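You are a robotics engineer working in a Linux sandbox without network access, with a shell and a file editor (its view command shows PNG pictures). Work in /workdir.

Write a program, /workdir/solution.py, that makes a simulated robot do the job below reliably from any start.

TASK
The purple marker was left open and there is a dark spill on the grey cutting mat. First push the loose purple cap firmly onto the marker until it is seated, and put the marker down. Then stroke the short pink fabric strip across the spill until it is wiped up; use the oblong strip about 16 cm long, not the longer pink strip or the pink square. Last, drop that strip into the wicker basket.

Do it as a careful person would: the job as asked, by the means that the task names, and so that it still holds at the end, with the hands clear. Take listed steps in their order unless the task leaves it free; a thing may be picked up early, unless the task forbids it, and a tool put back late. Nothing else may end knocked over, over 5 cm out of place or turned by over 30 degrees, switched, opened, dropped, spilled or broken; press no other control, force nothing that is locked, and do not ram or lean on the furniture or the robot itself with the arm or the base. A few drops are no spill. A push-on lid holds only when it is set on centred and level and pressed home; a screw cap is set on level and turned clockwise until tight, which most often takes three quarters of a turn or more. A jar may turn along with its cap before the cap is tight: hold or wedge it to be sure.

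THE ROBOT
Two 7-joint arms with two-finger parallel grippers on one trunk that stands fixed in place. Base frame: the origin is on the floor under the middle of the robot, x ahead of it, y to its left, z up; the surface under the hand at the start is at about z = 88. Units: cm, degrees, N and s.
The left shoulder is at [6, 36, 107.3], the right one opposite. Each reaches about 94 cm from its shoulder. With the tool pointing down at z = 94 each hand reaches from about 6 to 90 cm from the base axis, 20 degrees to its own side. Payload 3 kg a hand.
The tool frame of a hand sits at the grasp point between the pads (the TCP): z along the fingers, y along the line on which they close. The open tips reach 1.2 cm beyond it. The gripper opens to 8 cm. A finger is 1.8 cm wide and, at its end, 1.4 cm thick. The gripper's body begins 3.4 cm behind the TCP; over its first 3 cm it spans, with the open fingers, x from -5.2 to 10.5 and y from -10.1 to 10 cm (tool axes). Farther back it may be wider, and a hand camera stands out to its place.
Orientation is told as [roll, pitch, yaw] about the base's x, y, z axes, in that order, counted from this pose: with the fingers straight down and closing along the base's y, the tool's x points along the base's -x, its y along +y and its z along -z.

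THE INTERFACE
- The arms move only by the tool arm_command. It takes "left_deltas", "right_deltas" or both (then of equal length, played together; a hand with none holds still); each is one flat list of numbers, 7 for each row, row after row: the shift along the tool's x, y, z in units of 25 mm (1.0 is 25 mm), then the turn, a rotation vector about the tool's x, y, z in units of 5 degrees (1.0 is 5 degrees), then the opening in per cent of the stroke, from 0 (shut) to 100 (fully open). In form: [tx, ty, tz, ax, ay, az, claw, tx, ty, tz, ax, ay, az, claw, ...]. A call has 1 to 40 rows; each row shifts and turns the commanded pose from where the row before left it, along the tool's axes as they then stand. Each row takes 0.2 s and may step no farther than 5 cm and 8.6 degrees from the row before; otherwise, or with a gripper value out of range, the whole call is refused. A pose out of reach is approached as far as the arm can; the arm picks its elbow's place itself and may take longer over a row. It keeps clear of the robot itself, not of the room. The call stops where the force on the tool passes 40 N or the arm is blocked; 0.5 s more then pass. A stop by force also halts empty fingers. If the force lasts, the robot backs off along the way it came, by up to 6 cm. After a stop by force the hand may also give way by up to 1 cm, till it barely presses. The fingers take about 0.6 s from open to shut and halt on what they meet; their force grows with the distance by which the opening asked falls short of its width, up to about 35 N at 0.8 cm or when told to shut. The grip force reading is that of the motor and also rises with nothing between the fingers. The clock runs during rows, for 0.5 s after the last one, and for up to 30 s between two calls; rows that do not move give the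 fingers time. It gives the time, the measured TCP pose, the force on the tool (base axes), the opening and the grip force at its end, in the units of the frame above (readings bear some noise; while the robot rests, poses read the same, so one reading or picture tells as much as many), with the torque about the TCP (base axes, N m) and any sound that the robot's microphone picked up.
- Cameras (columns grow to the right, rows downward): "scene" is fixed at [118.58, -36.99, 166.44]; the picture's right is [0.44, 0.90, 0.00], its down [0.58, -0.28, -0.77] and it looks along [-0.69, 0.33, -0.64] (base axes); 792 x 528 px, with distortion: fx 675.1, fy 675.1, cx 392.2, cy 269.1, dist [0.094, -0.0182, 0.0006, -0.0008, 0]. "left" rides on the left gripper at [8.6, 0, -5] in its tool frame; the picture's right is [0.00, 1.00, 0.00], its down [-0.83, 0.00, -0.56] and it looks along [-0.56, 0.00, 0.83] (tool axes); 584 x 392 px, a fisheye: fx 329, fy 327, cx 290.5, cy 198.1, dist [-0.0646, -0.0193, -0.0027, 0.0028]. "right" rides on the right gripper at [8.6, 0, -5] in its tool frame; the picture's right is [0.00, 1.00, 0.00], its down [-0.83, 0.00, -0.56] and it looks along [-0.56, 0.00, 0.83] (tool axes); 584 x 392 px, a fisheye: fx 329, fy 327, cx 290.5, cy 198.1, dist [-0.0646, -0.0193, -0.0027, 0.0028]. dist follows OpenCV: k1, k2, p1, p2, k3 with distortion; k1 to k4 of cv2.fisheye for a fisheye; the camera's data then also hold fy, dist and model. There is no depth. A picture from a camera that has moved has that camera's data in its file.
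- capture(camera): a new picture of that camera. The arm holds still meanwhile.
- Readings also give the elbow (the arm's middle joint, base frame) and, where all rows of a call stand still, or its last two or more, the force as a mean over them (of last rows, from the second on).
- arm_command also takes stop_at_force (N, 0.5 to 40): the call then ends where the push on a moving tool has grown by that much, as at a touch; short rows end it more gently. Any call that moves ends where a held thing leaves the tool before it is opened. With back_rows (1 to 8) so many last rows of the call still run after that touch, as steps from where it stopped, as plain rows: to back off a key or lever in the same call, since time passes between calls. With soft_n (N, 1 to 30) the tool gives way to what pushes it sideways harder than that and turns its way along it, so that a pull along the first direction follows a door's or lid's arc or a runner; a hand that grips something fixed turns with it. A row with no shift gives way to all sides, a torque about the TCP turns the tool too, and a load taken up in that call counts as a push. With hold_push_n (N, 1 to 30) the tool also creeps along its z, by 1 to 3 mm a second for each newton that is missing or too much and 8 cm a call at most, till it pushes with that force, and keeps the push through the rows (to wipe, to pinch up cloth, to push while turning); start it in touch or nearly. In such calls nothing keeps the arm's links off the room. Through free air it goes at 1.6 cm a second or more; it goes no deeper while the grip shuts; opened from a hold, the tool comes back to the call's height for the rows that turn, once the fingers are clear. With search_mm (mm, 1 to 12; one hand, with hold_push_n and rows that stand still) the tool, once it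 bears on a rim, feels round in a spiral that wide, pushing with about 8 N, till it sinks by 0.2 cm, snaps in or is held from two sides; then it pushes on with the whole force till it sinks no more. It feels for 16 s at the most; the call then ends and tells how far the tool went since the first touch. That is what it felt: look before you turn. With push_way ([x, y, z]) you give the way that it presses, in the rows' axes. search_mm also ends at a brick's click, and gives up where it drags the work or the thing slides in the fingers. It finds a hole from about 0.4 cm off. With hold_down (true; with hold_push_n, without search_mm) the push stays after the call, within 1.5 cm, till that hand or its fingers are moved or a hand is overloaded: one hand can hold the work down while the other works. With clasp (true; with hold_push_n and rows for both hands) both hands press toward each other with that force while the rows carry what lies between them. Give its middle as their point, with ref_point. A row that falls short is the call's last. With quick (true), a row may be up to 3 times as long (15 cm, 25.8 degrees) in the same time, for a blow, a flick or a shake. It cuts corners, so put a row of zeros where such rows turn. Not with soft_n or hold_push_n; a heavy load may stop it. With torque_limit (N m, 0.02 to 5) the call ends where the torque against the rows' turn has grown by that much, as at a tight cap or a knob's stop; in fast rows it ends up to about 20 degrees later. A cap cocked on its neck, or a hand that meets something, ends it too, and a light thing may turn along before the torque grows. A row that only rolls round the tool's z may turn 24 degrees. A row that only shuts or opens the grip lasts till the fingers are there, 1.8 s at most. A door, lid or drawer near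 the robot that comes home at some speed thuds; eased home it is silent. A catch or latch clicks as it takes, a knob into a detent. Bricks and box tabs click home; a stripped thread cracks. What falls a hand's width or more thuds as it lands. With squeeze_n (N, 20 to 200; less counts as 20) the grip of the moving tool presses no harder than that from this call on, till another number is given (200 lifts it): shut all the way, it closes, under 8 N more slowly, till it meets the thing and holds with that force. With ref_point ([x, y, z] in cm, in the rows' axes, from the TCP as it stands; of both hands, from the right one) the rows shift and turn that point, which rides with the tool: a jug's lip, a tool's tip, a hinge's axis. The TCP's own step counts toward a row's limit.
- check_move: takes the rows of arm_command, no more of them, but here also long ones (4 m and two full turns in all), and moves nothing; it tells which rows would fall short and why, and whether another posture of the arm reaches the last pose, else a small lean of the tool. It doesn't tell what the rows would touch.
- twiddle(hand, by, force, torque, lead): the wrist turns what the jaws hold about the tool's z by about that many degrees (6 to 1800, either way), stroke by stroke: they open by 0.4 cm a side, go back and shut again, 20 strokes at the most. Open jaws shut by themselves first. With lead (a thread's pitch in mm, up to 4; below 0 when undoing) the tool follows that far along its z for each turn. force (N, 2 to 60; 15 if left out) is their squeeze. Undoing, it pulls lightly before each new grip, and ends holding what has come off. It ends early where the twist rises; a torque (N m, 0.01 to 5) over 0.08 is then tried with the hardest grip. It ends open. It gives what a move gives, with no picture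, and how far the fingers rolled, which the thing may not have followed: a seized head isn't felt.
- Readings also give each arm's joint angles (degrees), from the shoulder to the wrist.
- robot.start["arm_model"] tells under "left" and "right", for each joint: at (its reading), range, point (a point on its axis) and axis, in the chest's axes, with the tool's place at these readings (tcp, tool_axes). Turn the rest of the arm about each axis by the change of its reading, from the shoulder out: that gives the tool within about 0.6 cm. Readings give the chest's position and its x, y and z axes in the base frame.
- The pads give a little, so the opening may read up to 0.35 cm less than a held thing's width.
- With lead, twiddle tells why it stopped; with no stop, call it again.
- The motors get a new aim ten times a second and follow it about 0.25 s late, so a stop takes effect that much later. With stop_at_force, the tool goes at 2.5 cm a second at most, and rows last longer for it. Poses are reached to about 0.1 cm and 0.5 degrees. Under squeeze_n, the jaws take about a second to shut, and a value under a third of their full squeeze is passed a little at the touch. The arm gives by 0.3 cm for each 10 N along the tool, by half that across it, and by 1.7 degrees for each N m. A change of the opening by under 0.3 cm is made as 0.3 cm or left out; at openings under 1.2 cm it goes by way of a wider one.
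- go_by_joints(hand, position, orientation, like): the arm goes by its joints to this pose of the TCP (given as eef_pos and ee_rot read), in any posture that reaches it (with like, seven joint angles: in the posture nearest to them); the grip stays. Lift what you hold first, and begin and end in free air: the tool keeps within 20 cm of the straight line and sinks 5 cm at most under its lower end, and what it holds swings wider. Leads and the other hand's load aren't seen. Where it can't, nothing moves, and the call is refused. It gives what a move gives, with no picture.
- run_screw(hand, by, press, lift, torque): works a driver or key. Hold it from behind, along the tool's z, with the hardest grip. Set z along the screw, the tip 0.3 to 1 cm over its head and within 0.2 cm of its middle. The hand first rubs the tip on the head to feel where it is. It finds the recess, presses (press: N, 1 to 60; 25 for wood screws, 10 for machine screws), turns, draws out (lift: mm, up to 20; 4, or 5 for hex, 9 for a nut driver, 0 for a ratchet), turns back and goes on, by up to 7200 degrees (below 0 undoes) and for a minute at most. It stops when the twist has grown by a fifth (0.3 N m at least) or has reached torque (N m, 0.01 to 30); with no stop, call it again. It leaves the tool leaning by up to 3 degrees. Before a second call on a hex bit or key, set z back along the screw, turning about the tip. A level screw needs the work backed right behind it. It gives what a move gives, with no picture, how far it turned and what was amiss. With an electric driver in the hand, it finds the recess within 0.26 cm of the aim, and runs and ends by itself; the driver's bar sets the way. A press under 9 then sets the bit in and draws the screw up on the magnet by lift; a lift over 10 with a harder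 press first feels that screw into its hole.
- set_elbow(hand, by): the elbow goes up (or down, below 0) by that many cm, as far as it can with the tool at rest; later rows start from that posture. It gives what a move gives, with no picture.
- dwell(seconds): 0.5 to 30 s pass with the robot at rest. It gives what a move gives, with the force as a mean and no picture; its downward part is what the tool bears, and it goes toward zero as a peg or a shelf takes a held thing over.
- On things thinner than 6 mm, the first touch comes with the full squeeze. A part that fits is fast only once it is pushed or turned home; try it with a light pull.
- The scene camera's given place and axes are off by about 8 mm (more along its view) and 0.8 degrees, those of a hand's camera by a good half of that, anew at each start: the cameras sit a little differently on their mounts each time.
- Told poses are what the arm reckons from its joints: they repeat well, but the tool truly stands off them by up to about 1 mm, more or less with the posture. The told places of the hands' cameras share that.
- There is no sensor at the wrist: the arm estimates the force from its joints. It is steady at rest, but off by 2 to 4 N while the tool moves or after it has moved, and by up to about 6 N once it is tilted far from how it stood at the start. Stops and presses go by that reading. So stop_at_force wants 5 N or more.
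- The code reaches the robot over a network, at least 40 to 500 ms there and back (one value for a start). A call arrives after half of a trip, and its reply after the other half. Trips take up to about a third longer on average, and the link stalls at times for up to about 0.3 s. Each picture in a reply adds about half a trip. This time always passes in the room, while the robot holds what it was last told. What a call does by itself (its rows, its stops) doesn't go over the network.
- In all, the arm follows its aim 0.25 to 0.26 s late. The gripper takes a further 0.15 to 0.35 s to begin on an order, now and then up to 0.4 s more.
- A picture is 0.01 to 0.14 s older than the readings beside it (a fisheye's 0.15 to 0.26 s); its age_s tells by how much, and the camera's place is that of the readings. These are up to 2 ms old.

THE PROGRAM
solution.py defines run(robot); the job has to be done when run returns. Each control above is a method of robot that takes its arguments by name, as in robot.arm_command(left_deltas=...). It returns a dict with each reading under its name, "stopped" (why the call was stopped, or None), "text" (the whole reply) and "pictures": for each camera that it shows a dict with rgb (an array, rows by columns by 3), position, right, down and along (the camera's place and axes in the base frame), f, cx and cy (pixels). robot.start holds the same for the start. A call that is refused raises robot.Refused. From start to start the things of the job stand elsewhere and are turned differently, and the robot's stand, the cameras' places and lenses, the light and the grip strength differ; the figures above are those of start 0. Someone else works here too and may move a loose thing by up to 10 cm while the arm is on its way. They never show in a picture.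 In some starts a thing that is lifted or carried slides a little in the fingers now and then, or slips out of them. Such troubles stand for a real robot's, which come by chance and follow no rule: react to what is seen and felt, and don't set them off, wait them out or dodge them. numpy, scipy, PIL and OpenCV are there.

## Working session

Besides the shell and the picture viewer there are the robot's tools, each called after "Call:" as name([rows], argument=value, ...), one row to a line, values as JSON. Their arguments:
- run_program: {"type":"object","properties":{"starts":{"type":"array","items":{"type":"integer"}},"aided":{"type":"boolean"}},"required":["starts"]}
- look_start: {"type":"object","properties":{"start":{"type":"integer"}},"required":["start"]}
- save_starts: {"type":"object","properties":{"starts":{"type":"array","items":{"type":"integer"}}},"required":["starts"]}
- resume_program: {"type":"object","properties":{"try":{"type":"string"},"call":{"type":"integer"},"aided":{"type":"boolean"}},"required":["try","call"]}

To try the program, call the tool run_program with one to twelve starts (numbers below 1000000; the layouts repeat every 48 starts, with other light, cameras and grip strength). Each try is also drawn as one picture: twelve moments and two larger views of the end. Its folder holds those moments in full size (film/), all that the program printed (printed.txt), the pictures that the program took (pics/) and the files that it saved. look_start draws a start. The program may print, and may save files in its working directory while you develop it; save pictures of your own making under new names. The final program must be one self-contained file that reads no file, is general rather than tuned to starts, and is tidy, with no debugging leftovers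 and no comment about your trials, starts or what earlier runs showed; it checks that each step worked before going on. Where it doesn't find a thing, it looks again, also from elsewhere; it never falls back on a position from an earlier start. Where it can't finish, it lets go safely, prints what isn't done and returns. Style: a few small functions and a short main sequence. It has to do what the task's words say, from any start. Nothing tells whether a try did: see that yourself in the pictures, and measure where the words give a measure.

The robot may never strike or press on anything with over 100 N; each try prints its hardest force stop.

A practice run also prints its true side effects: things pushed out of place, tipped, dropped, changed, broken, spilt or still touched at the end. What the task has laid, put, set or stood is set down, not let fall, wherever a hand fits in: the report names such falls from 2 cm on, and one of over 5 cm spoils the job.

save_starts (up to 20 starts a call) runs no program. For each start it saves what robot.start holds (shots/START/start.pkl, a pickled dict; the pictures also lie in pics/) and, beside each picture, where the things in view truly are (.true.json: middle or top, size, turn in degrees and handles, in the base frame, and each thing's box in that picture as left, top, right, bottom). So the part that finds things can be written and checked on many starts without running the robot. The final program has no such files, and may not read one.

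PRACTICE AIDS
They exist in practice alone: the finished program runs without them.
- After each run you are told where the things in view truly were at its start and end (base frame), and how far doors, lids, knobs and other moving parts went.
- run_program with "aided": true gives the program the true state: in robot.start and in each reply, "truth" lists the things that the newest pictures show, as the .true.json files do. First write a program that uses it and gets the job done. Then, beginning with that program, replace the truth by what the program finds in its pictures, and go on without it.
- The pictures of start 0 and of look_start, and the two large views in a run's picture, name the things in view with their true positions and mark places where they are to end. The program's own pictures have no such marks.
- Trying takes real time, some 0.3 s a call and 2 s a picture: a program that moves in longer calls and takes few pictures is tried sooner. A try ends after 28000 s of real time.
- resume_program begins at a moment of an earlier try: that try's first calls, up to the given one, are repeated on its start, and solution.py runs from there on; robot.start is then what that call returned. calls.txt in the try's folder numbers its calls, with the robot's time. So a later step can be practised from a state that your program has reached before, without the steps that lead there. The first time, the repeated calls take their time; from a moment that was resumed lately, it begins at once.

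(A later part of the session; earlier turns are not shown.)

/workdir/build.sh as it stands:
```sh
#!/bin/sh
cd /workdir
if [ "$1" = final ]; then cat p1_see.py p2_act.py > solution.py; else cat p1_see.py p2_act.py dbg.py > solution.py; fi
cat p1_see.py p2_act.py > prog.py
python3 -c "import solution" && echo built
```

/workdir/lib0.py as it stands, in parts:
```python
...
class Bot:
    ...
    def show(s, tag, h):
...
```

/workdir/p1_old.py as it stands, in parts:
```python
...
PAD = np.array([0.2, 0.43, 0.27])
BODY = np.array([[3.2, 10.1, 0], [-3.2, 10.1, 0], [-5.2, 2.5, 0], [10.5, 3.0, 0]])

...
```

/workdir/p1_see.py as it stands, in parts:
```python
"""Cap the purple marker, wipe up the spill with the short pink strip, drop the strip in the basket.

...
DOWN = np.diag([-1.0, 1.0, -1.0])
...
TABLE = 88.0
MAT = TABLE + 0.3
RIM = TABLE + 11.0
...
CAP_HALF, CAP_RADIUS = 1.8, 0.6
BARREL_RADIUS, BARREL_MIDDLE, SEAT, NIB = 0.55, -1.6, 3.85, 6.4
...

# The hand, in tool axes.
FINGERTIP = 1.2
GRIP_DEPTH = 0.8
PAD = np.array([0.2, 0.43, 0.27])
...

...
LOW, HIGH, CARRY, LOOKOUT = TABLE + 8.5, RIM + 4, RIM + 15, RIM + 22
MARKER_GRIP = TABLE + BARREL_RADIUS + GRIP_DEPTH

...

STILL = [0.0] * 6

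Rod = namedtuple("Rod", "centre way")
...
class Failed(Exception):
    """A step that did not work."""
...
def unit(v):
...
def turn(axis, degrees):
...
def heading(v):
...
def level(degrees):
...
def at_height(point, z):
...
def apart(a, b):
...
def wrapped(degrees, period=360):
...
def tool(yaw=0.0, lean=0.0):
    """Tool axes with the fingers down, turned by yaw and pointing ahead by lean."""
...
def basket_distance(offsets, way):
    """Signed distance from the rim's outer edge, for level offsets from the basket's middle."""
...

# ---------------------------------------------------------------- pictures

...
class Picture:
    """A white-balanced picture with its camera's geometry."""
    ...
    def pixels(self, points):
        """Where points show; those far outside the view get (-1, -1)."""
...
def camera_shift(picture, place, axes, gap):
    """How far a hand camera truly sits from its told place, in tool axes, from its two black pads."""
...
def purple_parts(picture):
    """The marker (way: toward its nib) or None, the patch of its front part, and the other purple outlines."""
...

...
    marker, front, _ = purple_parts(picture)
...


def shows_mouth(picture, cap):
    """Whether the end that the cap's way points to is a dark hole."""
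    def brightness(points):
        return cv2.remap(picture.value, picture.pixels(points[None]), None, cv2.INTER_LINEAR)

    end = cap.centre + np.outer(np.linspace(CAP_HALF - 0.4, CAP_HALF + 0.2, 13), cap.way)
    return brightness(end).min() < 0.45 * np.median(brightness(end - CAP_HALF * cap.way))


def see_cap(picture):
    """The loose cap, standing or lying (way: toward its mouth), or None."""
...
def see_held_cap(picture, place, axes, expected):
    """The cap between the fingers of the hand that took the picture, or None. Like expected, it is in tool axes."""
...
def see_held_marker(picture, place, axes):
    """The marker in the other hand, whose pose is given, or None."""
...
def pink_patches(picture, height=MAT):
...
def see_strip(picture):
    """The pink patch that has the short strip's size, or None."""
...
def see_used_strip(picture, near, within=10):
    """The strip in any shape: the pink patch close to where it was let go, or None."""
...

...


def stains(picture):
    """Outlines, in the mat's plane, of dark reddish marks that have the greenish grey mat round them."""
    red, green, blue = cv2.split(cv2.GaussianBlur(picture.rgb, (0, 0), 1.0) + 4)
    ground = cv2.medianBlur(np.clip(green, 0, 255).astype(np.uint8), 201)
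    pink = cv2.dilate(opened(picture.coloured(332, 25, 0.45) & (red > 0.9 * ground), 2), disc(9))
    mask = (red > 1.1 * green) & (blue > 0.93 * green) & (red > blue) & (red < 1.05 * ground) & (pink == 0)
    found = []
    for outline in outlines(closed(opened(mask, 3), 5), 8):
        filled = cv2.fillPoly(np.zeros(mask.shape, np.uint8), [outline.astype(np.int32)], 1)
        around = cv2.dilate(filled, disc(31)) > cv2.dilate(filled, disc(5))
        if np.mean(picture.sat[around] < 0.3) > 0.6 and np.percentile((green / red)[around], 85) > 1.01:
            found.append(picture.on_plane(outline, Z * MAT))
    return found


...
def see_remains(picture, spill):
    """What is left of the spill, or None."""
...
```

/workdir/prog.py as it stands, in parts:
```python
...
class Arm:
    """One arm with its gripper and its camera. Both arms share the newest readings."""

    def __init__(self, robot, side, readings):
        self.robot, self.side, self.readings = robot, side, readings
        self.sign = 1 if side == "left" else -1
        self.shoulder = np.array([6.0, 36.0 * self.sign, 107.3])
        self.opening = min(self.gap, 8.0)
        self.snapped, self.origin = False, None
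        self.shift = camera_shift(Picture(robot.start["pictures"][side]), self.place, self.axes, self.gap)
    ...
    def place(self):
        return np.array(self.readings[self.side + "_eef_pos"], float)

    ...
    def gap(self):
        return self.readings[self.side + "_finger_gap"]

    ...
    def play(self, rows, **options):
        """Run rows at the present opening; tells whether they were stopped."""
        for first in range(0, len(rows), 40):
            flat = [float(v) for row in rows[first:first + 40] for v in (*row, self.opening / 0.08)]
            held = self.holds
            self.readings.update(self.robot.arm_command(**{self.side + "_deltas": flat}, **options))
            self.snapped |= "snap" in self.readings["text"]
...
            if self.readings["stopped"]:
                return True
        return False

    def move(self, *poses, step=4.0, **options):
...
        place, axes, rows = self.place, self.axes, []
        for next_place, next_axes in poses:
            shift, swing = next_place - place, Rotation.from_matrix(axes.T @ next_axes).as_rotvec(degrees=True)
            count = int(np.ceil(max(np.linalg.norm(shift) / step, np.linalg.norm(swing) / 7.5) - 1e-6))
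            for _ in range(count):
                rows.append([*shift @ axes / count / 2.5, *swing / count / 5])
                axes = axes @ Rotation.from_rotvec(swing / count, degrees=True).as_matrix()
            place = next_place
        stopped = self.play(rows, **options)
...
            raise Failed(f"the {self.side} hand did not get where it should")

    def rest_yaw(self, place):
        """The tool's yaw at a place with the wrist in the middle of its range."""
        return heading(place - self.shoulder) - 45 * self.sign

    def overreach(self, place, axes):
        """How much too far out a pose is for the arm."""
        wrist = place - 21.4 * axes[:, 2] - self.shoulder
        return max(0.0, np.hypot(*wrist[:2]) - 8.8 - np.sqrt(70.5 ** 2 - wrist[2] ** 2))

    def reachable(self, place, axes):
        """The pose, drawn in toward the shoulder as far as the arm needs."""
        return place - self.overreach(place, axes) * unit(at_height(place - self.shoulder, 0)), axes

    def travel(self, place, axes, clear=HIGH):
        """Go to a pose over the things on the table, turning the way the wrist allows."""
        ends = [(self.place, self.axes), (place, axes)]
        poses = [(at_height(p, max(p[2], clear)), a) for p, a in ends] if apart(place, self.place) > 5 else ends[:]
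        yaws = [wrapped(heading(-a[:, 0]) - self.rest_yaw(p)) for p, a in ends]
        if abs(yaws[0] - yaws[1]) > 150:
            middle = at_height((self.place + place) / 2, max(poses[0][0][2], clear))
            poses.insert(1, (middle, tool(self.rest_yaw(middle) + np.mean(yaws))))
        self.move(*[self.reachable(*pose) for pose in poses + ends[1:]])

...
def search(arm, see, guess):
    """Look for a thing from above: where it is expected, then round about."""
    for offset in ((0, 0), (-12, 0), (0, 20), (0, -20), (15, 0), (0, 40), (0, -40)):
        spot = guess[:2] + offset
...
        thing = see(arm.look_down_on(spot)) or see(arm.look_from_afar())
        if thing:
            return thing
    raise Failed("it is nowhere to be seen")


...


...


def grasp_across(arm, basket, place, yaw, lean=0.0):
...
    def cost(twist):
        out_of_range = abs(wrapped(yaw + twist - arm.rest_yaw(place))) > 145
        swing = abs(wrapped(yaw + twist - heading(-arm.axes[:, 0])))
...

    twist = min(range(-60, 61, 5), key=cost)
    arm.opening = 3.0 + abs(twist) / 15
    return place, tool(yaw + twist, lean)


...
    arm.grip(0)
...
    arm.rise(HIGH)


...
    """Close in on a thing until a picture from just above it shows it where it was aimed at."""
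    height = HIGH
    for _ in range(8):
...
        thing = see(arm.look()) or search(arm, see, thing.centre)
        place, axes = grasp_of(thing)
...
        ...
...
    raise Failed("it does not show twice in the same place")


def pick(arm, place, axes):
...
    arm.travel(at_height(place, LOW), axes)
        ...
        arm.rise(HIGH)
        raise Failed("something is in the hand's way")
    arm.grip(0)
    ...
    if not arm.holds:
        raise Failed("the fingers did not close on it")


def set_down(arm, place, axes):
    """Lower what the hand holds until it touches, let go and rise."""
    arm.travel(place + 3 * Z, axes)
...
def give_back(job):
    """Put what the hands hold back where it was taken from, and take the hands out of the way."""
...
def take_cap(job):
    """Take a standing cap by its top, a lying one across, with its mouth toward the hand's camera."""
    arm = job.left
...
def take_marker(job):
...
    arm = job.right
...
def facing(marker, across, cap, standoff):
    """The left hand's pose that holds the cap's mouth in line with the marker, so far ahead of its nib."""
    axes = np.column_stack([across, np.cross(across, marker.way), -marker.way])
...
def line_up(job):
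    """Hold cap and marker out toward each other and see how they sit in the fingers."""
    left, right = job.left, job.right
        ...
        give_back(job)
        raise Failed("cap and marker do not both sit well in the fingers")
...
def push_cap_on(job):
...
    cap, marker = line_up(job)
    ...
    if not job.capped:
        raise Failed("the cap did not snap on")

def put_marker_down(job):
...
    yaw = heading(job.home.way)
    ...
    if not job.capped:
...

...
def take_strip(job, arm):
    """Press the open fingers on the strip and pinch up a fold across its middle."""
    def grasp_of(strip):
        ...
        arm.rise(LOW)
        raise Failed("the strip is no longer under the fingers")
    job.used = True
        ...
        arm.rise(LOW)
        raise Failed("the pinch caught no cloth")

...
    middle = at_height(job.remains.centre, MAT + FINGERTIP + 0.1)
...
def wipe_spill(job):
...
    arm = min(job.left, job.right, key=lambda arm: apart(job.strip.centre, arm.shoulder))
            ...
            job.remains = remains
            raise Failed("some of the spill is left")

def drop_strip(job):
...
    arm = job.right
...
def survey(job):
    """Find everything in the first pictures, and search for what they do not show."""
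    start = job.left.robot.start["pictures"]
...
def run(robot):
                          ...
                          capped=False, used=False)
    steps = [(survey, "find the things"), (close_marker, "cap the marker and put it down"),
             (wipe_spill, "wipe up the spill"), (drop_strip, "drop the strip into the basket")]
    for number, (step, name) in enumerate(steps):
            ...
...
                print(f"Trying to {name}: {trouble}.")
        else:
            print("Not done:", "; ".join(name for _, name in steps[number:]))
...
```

```bash
cd /workdir && cat > p2_act.py <<'E'


# ---------------------------------------------------------------- the arms

class Arm:
    """One arm with its gripper and its camera. Both arms share the newest readings."""

    def __init__(self, robot, side, readings):
        self.robot, self.side, self.readings = robot, side, readings
        self.sign = 1 if side == "left" else -1
        self.shoulder = np.array([6.0, 36.0 * self.sign, 107.3])
        self.opening = min(self.gap, 8.0)
        self.snapped, self.origin = False, None
        self.shift = camera_shift(Picture(robot.start["pictures"][side]), self.place, self.axes, self.gap)

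    @property
    def place(self):
        return np.array(self.readings[self.side + "_eef_pos"], float)

    @property
    def axes(self):
        return Rotation.from_euler("xyz", self.readings[self.side + "_ee_rot"], degrees=True).as_matrix() @ DOWN

    @property
    def gap(self):
        return self.readings[self.side + "_finger_gap"]

    @property
    def holds(self):
        return self.opening == 0 and 0.07 < self.gap < 2

    def look(self):
        return Picture(self.robot.capture(camera=self.side)["pictures"][self.side], self.axes @ self.shift)

    def look_from_afar(self):
        return Picture(self.robot.capture(camera="scene")["pictures"]["scene"])

    def look_down_on(self, spot):
        self.travel(at_height((np.clip(spot[0], 28, 54), spot[1]), LOOKOUT), tool(0, -20))
        return self.look()

    def play(self, rows, **options):
        """Run rows at the present opening; tells whether they were stopped."""
        for first in range(0, len(rows), 40):
            flat = [float(v) for row in rows[first:first + 40] for v in (*row, self.opening / 0.08)]
            held = self.holds
            self.readings.update(self.robot.arm_command(**{self.side + "_deltas": flat}, **options))
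            self.snapped |= "snap" in self.readings["text"]
            if held and not self.holds or "left the tool" in self.readings["text"]:
                raise Failed("a held thing slipped out of the fingers")
            if self.readings["stopped"]:
                return True
        return False

    def move(self, *poses, step=4.0, **options):
        """Go in straight lines through poses, each (place, axes); with stop_at_force, a touch may end it."""
        place, axes, rows = self.place, self.axes, []
        for next_place, next_axes in poses:
            shift, swing = next_place - place, Rotation.from_matrix(axes.T @ next_axes).as_rotvec(degrees=True)
            count = int(np.ceil(max(np.linalg.norm(shift) / step, np.linalg.norm(swing) / 7.5) - 1e-6))
            for _ in range(count):
                rows.append([*shift @ axes / count / 2.5, *swing / count / 5])
                axes = axes @ Rotation.from_rotvec(swing / count, degrees=True).as_matrix()
            place = next_place
        stopped = self.play(rows, **options)
        if "stop_at_force" not in options and (stopped or np.linalg.norm(self.place - place) > 1.5):
            raise Failed(f"the {self.side} hand did not get where it should")

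    def rest_yaw(self, place):
        """The tool's yaw at a place with the wrist in the middle of its range."""
        return heading(place - self.shoulder) - 45 * self.sign

    def overreach(self, place, axes):
        """How much too far out a pose is for the arm."""
        wrist = place - 21.4 * axes[:, 2] - self.shoulder
        return max(0.0, np.hypot(*wrist[:2]) - 8.8 - np.sqrt(70.5 ** 2 - wrist[2] ** 2))

    def reachable(self, place, axes):
        """The pose, drawn in toward the shoulder as far as the arm needs."""
        return place - self.overreach(place, axes) * unit(at_height(place - self.shoulder, 0)), axes

    def travel(self, place, axes, clear=HIGH):
        """Go to a pose over the things on the table, turning the way the wrist allows."""
        ends = [(self.place, self.axes), (place, axes)]
        poses = [(at_height(p, max(p[2], clear)), a) for p, a in ends] if apart(place, self.place) > 5 else ends[:]
        yaws = [wrapped(heading(-a[:, 0]) - self.rest_yaw(p)) for p, a in ends]
        if abs(yaws[0] - yaws[1]) > 150:
            middle = at_height((self.place + place) / 2, max(poses[0][0][2], clear))
            poses.insert(1, (middle, tool(self.rest_yaw(middle) + np.mean(yaws))))
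        self.move(*[self.reachable(*pose) for pose in poses + ends[1:]])

    def rise(self, height):
        self.move(self.reachable(at_height(self.place, height), self.axes), step=3)

    def grip(self, opening, **options):
        self.opening = opening
        self.play([STILL] * (6 if options else 1), **options)

    def park(self):
        self.travel(np.array([45.0, 50.0 * self.sign, LOOKOUT]), tool())


# ---------------------------------------------------------------- taking and putting down

def search(arm, see, guess):
    """Look for a thing from above: where it is expected, then round about."""
    for offset in ((0, 0), (-12, 0), (0, 20), (0, -20), (15, 0), (0, 40), (0, -40)):
        spot = guess[:2] + offset
        spot[1] = arm.sign * np.clip(arm.sign * spot[1], -20, 70)
        thing = see(arm.look_down_on(spot)) or see(arm.look_from_afar())
        if thing:
            return thing
    raise Failed("it is nowhere to be seen")


def find_basket(job):
    for _ in range(3):
        guess = job.basket.centre
        job.basket = search(job.right, see_basket, guess)
        if apart(job.basket.centre, guess) < 6:
            return


def stand_by(job):
    """Take the left hand out of the right one's way, to wait low over the bare table."""
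    job.left.travel(np.array([job.home.centre[0], 54.0, LOW]), tool(), clear=LOW)


def crowding(basket, place, axes):
    """How far the body of a hand in this pose reaches into the margin round the basket."""
    return max(0.0, 1.5 - basket_distance(place + BODY @ axes.T - basket.centre, basket.way).min())


def grasp_across(arm, basket, place, yaw, lean=0.0):
    """The pose for a grasp. Where wrist or basket forbid the yaw, the hand comes askew, opened wider."""
    def cost(twist):
        out_of_range = abs(wrapped(yaw + twist - arm.rest_yaw(place))) > 145
        swing = abs(wrapped(yaw + twist - heading(-arm.axes[:, 0])))
        return out_of_range, 40 * crowding(basket, place, tool(yaw + twist, lean)) + abs(twist) + 0.3 * swing

    twist = min(range(-60, 61, 5), key=cost)
    arm.opening = 3.0 + abs(twist) / 15
    return place, tool(yaw + twist, lean)


def draw_clear(job, thing):
    """Reach behind a thing with the left hand's tip, leaning away from the basket, and draw it into the open."""
    arm, offset = job.left, at_height(thing.centre - job.basket.centre, 0)
    if basket_distance(offset, job.basket.way) < -2:
        raise Failed("it lies in the basket")
    away = unit(offset - (offset @ thing.way) * thing.way)
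    behind = at_height(thing.centre - 1.6 * away, TABLE + BARREL_RADIUS)
    tip, lean = (job.held_cap.centre + CAP_HALF * job.held_cap.way, 27) if arm.holds else (FINGERTIP * Z, 20)
    choices = [tool(heading(-away) + twist, lean) for twist in sorted(range(-45, 46, 5), key=abs)]
    axes = min(choices, key=lambda axes: crowding(job.basket, behind - axes @ tip, axes))
    place = behind - axes @ tip
    job.right.park()
    arm.grip(0)
    arm.travel(place + 7 * away + 2 * Z, axes)
    arm.move((place + 2 * Z, axes), (place, axes), step=0.5, stop_at_force=8)
    arm.move((arm.place + 10 * away, axes), step=0.5)
    arm.rise(HIGH)


def approach(job, arm, see, thing, grasp_of):
    """Close in on a thing until a picture from just above it shows it where it was aimed at."""
    height = HIGH
    for _ in range(8):
        aim, axes = grasp_of(thing)
        arm.travel(at_height(aim, height), axes)
        thing = see(arm.look()) or search(arm, see, thing.centre)
        place, axes = grasp_of(thing)
        if apart(place, aim) < 6 and crowding(job.basket, place, axes) > 1:
            draw_clear(job, thing)
            raise Failed("it lay too close to the basket")
        if apart(place, aim) < 0.9 and height == LOW:
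            return thing
        height = LOW if apart(place, aim) < 6 else HIGH
    raise Failed("it does not show twice in the same place")


def pick(arm, place, axes):
    """Feel down round the cap or the marker, shut the fingers on it and lift it."""
    arm.travel(at_height(place, LOW), axes)
    arm.move((place, axes), step=2, stop_at_force=8)
    if arm.place[2] > place[2] + 0.7:
        arm.rise(HIGH)
        raise Failed("something is in the hand's way")
    arm.grip(0)
    if not 0.7 < arm.gap < 1.7:
        arm.grip(3.0)
    arm.origin = place, axes
    arm.rise(LOW)
    if not arm.holds:
        raise Failed("the fingers did not close on it")


def set_down(arm, place, axes):
    """Lower what the hand holds until it touches, let go and rise."""
    arm.travel(place + 3 * Z, axes)
    arm.move((place, axes), stop_at_force=6)
    arm.grip(3.0)
    arm.rise(LOW + 2)


def give_back(job):
    """Put what the hands hold back where it was taken from, and take the hands out of the way."""
    stand_by(job)
    for arm in (job.right, job.left):
        if arm.holds:
            set_down(arm, *arm.origin)
        arm.park()


# ---------------------------------------------------------------- the marker

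def take_cap(job):
    """Take a standing cap by its top, a lying one across, with its mouth toward the hand's camera."""
    arm = job.left

    def grasp_of(cap):
        if cap.way[2]:
            return grasp_across(arm, job.basket, at_height(cap.centre, TABLE + 2 * CAP_HALF - 0.7), 0)
        place = at_height(cap.centre - 0.7 * cap.way, TABLE + 1.45)
        return grasp_across(arm, job.basket, place, heading(-cap.way), -15)

    job.cap = approach(job, arm, see_cap, job.cap, grasp_of)
    place, axes = grasp_of(job.cap)
    pick(arm, place, axes)
    way = Z if job.cap.way[2] else level(heading(axes[:, 0])) @ axes
    job.held_cap = Rod((job.cap.centre - place) @ axes * [1, 0, 1], way)


def take_marker(job):
    """Take the marker at its middle, with the nib pointing away from the hand's camera."""
    arm = job.right

    def grasp_of(marker):
        return grasp_across(arm, job.basket, at_height(marker.centre, MARKER_GRIP), heading(marker.way))

    stand_by(job)
    find_basket(job)
    job.marker = approach(job, arm, see_marker, job.marker, grasp_of)
    pick(arm, *grasp_of(job.marker))


def facing(marker, across, cap, standoff):
    """The left hand's pose that holds the cap's mouth in line with the marker, so far ahead of its nib."""
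    axes = np.column_stack([across, np.cross(across, marker.way), -marker.way])
    pitch = np.degrees(np.arctan2(cap.way[0], cap.way[2]))
    axes = turn(marker.way, -pitch / 4) @ axes @ turn(Y, -pitch)
    return marker.centre + marker.way * (NIB + standoff + CAP_HALF) - axes @ cap.centre, axes


def line_up(job):
    """Hold cap and marker out toward each other and see how they sit in the fingers."""
    left, right = job.left, job.right
    if apart(right.place, MEETING) > 4:
        stand_by(job)
    right.travel(MEETING, tool(70, 25))
    expected, upright = Rod(right.place + GRIP_DEPTH * right.axes[:, 2], -right.axes[:, 0]), Rod(1.1 * Z, Z)
    left.move(facing(expected, right.axes[:, 1], upright, 12))
    left.move(facing(expected, right.axes[:, 1], upright, 4), step=2)
    picture = left.look()
    cap = see_held_cap(picture, left.place, left.axes, job.held_cap)
    marker = see_held_marker(picture, right.place, right.axes)
    if not (cap and marker) or apart(marker.centre, expected.centre) > 1.8 or marker.way @ expected.way < 0.95:
        give_back(job)
        raise Failed("cap and marker do not both sit well in the fingers")
    return cap, marker


def push_cap_on(job):
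    """Slip the cap over the nib in the air, feel for the seat and push until it snaps."""
    cap, marker = line_up(job)
    left, across = job.left, job.right.axes[:, 1]
    left.snapped = False
    left.move(facing(marker, across, cap, 4), facing(marker, across, cap, 0.7), step=1.5)
    left.move(facing(marker, across, cap, SEAT - NIB - 0.5), step=0.4, stop_at_force=5)
    for _ in range(3):
        if not left.snapped:
            left.play([STILL] * 3, hold_push_n=27, search_mm=3, push_way=cap.way.tolist())
    if left.snapped:
        job.capped = True
        left.grip(3.0)
        left.move((left.place - 5 * left.axes[:, 2], left.axes), step=2)
    left.move((left.place + 9 * marker.way, left.axes), step=2)
    if not job.capped:
        raise Failed("the cap did not snap on")


def put_marker_down(job):
    """Lay the marker where it was found, a little back to leave room for the cap, and look at the cap's seat."""
    yaw = heading(job.home.way)
    spots = [at_height(job.home.centre + turn(Z, yaw) @ [-2, aside, 0], MARKER_GRIP) for aside in range(15)]
    spot = min(spots, key=lambda spot: crowding(job.basket, spot, tool(yaw)))
    stand_by(job)
    set_down(job.right, spot, tool(yaw))
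    job.marker = Rod(spot, job.home.way)
    length = see_marker_length(job.right.look()) or search(job.right, see_marker_length, spot)
    job.capped = abs(length - CAPPED_LENGTH) < 0.55
    if not job.capped:
        raise Failed("the cap is not seated")


def close_marker(job):
    if not (job.capped or job.left.holds):
        if job.right.place[2] < LOOKOUT - 1 or job.right.place[1] > -10:
            job.right.park()
        take_cap(job)
    if not job.right.holds:
        take_marker(job)
    if not job.capped:
        push_cap_on(job)
    put_marker_down(job)


# ---------------------------------------------------------------- the strip

def take_strip(job, arm):
    """Press the open fingers on the strip and pinch up a fold across its middle."""
    def grasp_of(strip):
        place, out = at_height(strip.centre, MAT + FINGERTIP), heading(strip.centre - arm.shoulder)
        yaw = out + wrapped(heading(strip.way) + 90 - out, 180)
        lean = min(range(0, 19, 3), key=lambda lean: arm.overreach(place, tool(yaw, lean)))
        return arm.reachable(place, tool(yaw, lean))

    def see(picture):
        return see_used_strip(picture, job.strip.centre) if job.used else see_strip(picture)

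    (job.right if arm is job.left else job.left).park()
    arm.opening = 4.0
    job.strip = approach(job, arm, see, job.strip, grasp_of)
    place, axes = arm.origin = grasp_of(job.strip)
    arm.move((place + 1.5 * Z, axes), step=2)
    arm.move((place - 0.6 * Z, axes), step=0.25, stop_at_force=5)
    if not see_used_strip(arm.look(), job.strip.centre, within=2.5):
        arm.rise(LOW)
        raise Failed("the strip is no longer under the fingers")
    job.used = True
    arm.grip(4.0, hold_push_n=5)
    arm.grip(0, hold_push_n=5)
    if not arm.holds:
        arm.grip(4.0)
        arm.rise(LOW)
        raise Failed("the pinch caught no cloth")


def stroke(job, arm):
    """Stroke the held strip to and fro over the spill, then draw it aside to where the right hand reaches it."""
    middle = at_height(job.remains.centre, MAT + FINGERTIP + 0.1)
    arm.rise(middle[2] + 1)
    arm.move((middle + [6, 3, 1], tool()), step=1.5)
    arm.move((middle + [6, 3, 0], tool()), step=0.3, stop_at_force=5)
    middle[2] = arm.place[2]
    ends = product((3, 4.5, 2, -2, -4.5, -3), (-4.5, 5.5))
    arm.move(*[(middle + [x, y, 0], tool()) for y, x in ends], step=1.4, hold_push_n=5)
    spots = [at_height(job.spill.centre, middle[2] + 0.6) + [8.5, -y, 0] for y in range(14)]
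    arm.move((min(spots, key=lambda spot: job.right.overreach(spot, tool())), tool()), step=1.5)


def wipe_spill(job):
    """Wipe, leave the strip beside the spill's place and look at that place from two sides."""
    arm = min(job.left, job.right, key=lambda arm: apart(job.strip.centre, arm.shoulder))
    take_strip(job, arm)
    try:
        stroke(job, arm)
    finally:
        job.strip = job.strip._replace(centre=at_height(arm.place, MAT))
        arm.grip(4.0)
        arm.rise(LOW + 2)
    for offset in ((0, 0), (-3, -5)):
        arm.travel(at_height(job.spill.centre[:2] + offset, LOW + 2), tool(), clear=LOW)
        remains = see_remains(arm.look(), job.spill)
        if remains:
            job.remains = remains
            raise Failed("some of the spill is left")


def drop_strip(job):
    """Hang the strip into the basket, let go and see that it lies there."""
    arm = job.right
    if not arm.holds:
        take_strip(job, arm)
    try:
        arm.rise(CARRY)
        find_basket(job)
        arm.move(*[(at_height(job.basket.centre, height), tool()) for height in (CARRY, RIM + 1)], step=3)
    finally:
        job.strip = job.strip._replace(centre=at_height(arm.place, MAT))
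    arm.grip(6.0)
    arm.rise(CARRY)
    search(arm, lambda picture: see_strip_in(picture, job.basket), job.basket.centre)


# ---------------------------------------------------------------- the job

def survey(job):
    """Find everything in the first pictures, and search for what they do not show."""
    start = job.left.robot.start["pictures"]
    views = [Picture(start[arm.side], arm.axes @ arm.shift) for arm in (job.left, job.right)]
    views.append(Picture(start["scene"]))

    def find(see, arm, views):
        return next(filter(None, map(see, views)), None) or search(arm, see, arm.place)

    job.marker = job.home = find(see_marker, job.left, views)
    job.spill = job.remains = find(see_spill, job.left, views)
    job.strip = find(see_strip, job.left, views)
    job.cap = Rod(find(see_cap, job.left, views[::-1]).centre, -Z)
    job.basket = find(see_basket, job.right, views[1:])


def run(robot):
    readings = dict(robot.start)
    job = SimpleNamespace(left=Arm(robot, "left", readings), right=Arm(robot, "right", readings),
                          capped=False, used=False)
    steps = [(survey, "find the things"), (close_marker, "cap the marker and put it down"),
             (wipe_spill, "wipe up the spill"), (drop_strip, "drop the strip into the basket")]
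    for number, (step, name) in enumerate(steps):
        for _ in range(10):
            try:
                step(job)
                break
            except (Failed, robot.Refused) as trouble:
                print(f"Trying to {name}: {trouble}.")
        else:
            print("Not done:", "; ".join(name for _, name in steps[number:]))
            if job.left.holds or job.right.holds:
                with suppress(Failed, robot.Refused):
                    give_back(job)
            return
    print("Done.")
E
python3 - <<'E'
s=open('/workdir/p1_see.py').read()
a=s.index('def see_fit'); b=s.index('def shows_mouth')
s=s[:a]+'''def see_marker_length(picture):
    """The lying marker's whole length, with what sits on its nib, or None."""
    marker, front, _ = purple_parts(picture)
    return marker and NIB + (front.centre - marker.centre) @ marker.way + front.size[0] / 2


'''+s[b:]
s=s.replace('''def stains(picture):''','''def see_strip_in(picture, basket):
    patches = pink_patches(picture, TABLE + 1.5)
    return next((p for p in patches if basket_distance(p.centre - basket.centre, basket.way) < -3), None)


def stains(picture):''')
s=s.replace('''BODY = np.array([[3.2, 10.1, 0], [-3.2, 10.1, 0], [-5.2, 2.5, 0], [10.5, 3.0, 0]])''',
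'''BODY = np.array([[x, side * y, z] for x, y in ((3.2, 10.1), (-3.2, 10.1), (-5.2, 2.5), (10.5, 3.0))
                 for side in (-1, 1) for z in (-3.4, -9.0)])''')
s=s.replace('''# Where the right hand holds the marker out, and where the left one waits meanwhile.
MEETING, WAITING = np.array([52.0, 10.0, HIGH]), np.array([50.0, 50.0, HIGH])
PUSH = 27
''','''# Where the right hand holds the marker out to the left one.
MEETING = np.array([52.0, 10.0, HIGH])

''')
s=s.replace('''SEAT, NIB = 0.55, -1.6, 3.85, 6.4
''','''SEAT, NIB = 0.55, -1.6, 3.85, 6.4
CAPPED_LENGTH = 14.05
''')
open('/workdir/p1_see.py','w').write(s)
E
./build.sh; python3 - <<'E'
import sys; sys.path.insert(0,'/workdir')
import os; os.chdir('/workdir')
from t_cap import *
def load(f):
    d=json.load(open(f[:-3]+'json')); d['rgb']=cv2.imread(f)[...,::-1]; return Picture(d)
for f in sorted(glob.glob('runs/012_start20/pics/*left.png'))[3:8]:
    p=load(f); c=see_cap(p); print(f,c)
    if c and c.way[2]==0:
        s=np.sign(c.way@(p.eye-c.centre))
        end = c.centre + np.outer(np.linspace(CAP_HALF - 0.4, CAP_HALF + 0.2, 13), s*c.way)
        b=lambda q: cv2.remap(p.value, p.pixels(q[None]), None, cv2.INTER_LINEAR)[0]
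        print(s,b(end).round(), np.median(b(end-1.8*s*c.way)))
E
grep -A1 -E '^(59|79) ' runs/012_start20/log.txt | grep -o ' q \[[^]]*\]'
```

```text
built
runs/012_start20/pics/020_left.png None
runs/012_start20/pics/023_left.png Rod(centre=array([55.46, 50.  , 88.6 ]), way=array([ 1.  ,  0.02, -0.  ]))
-1.0 [135. 134. 134. 133. 130. 127. 125. 121. 120. 121. 123. 124. 126.] 138.15028
runs/012_start20/pics/026_left.png Rod(centre=array([54.11, 49.66, 88.6 ]), way=array([-1.  ,  0.02,  0.  ]))
-1.0 [148. 144. 141. 140. 136. 129. 119. 105.  92.  83.  79.  81.  84.] 161.38193
runs/012_start20/pics/029_left.png Rod(centre=array([54.64, 49.38, 88.6 ]), way=array([-1.  ,  0.03,  0.  ]))
1.0 [166. 164. 164. 165. 160. 151. 133. 101.  69.  56.  54.  53.  69.] 153.30322
runs/012_start20/pics/072_left.png Rod(centre=array([ 56.6 , -20.97,  89.8 ]), way=array([-0., -0., -1.]))
 q [50,-9,-42,156,144,71,-107]
 q [4,-3,14,158,162,79,-110]
```

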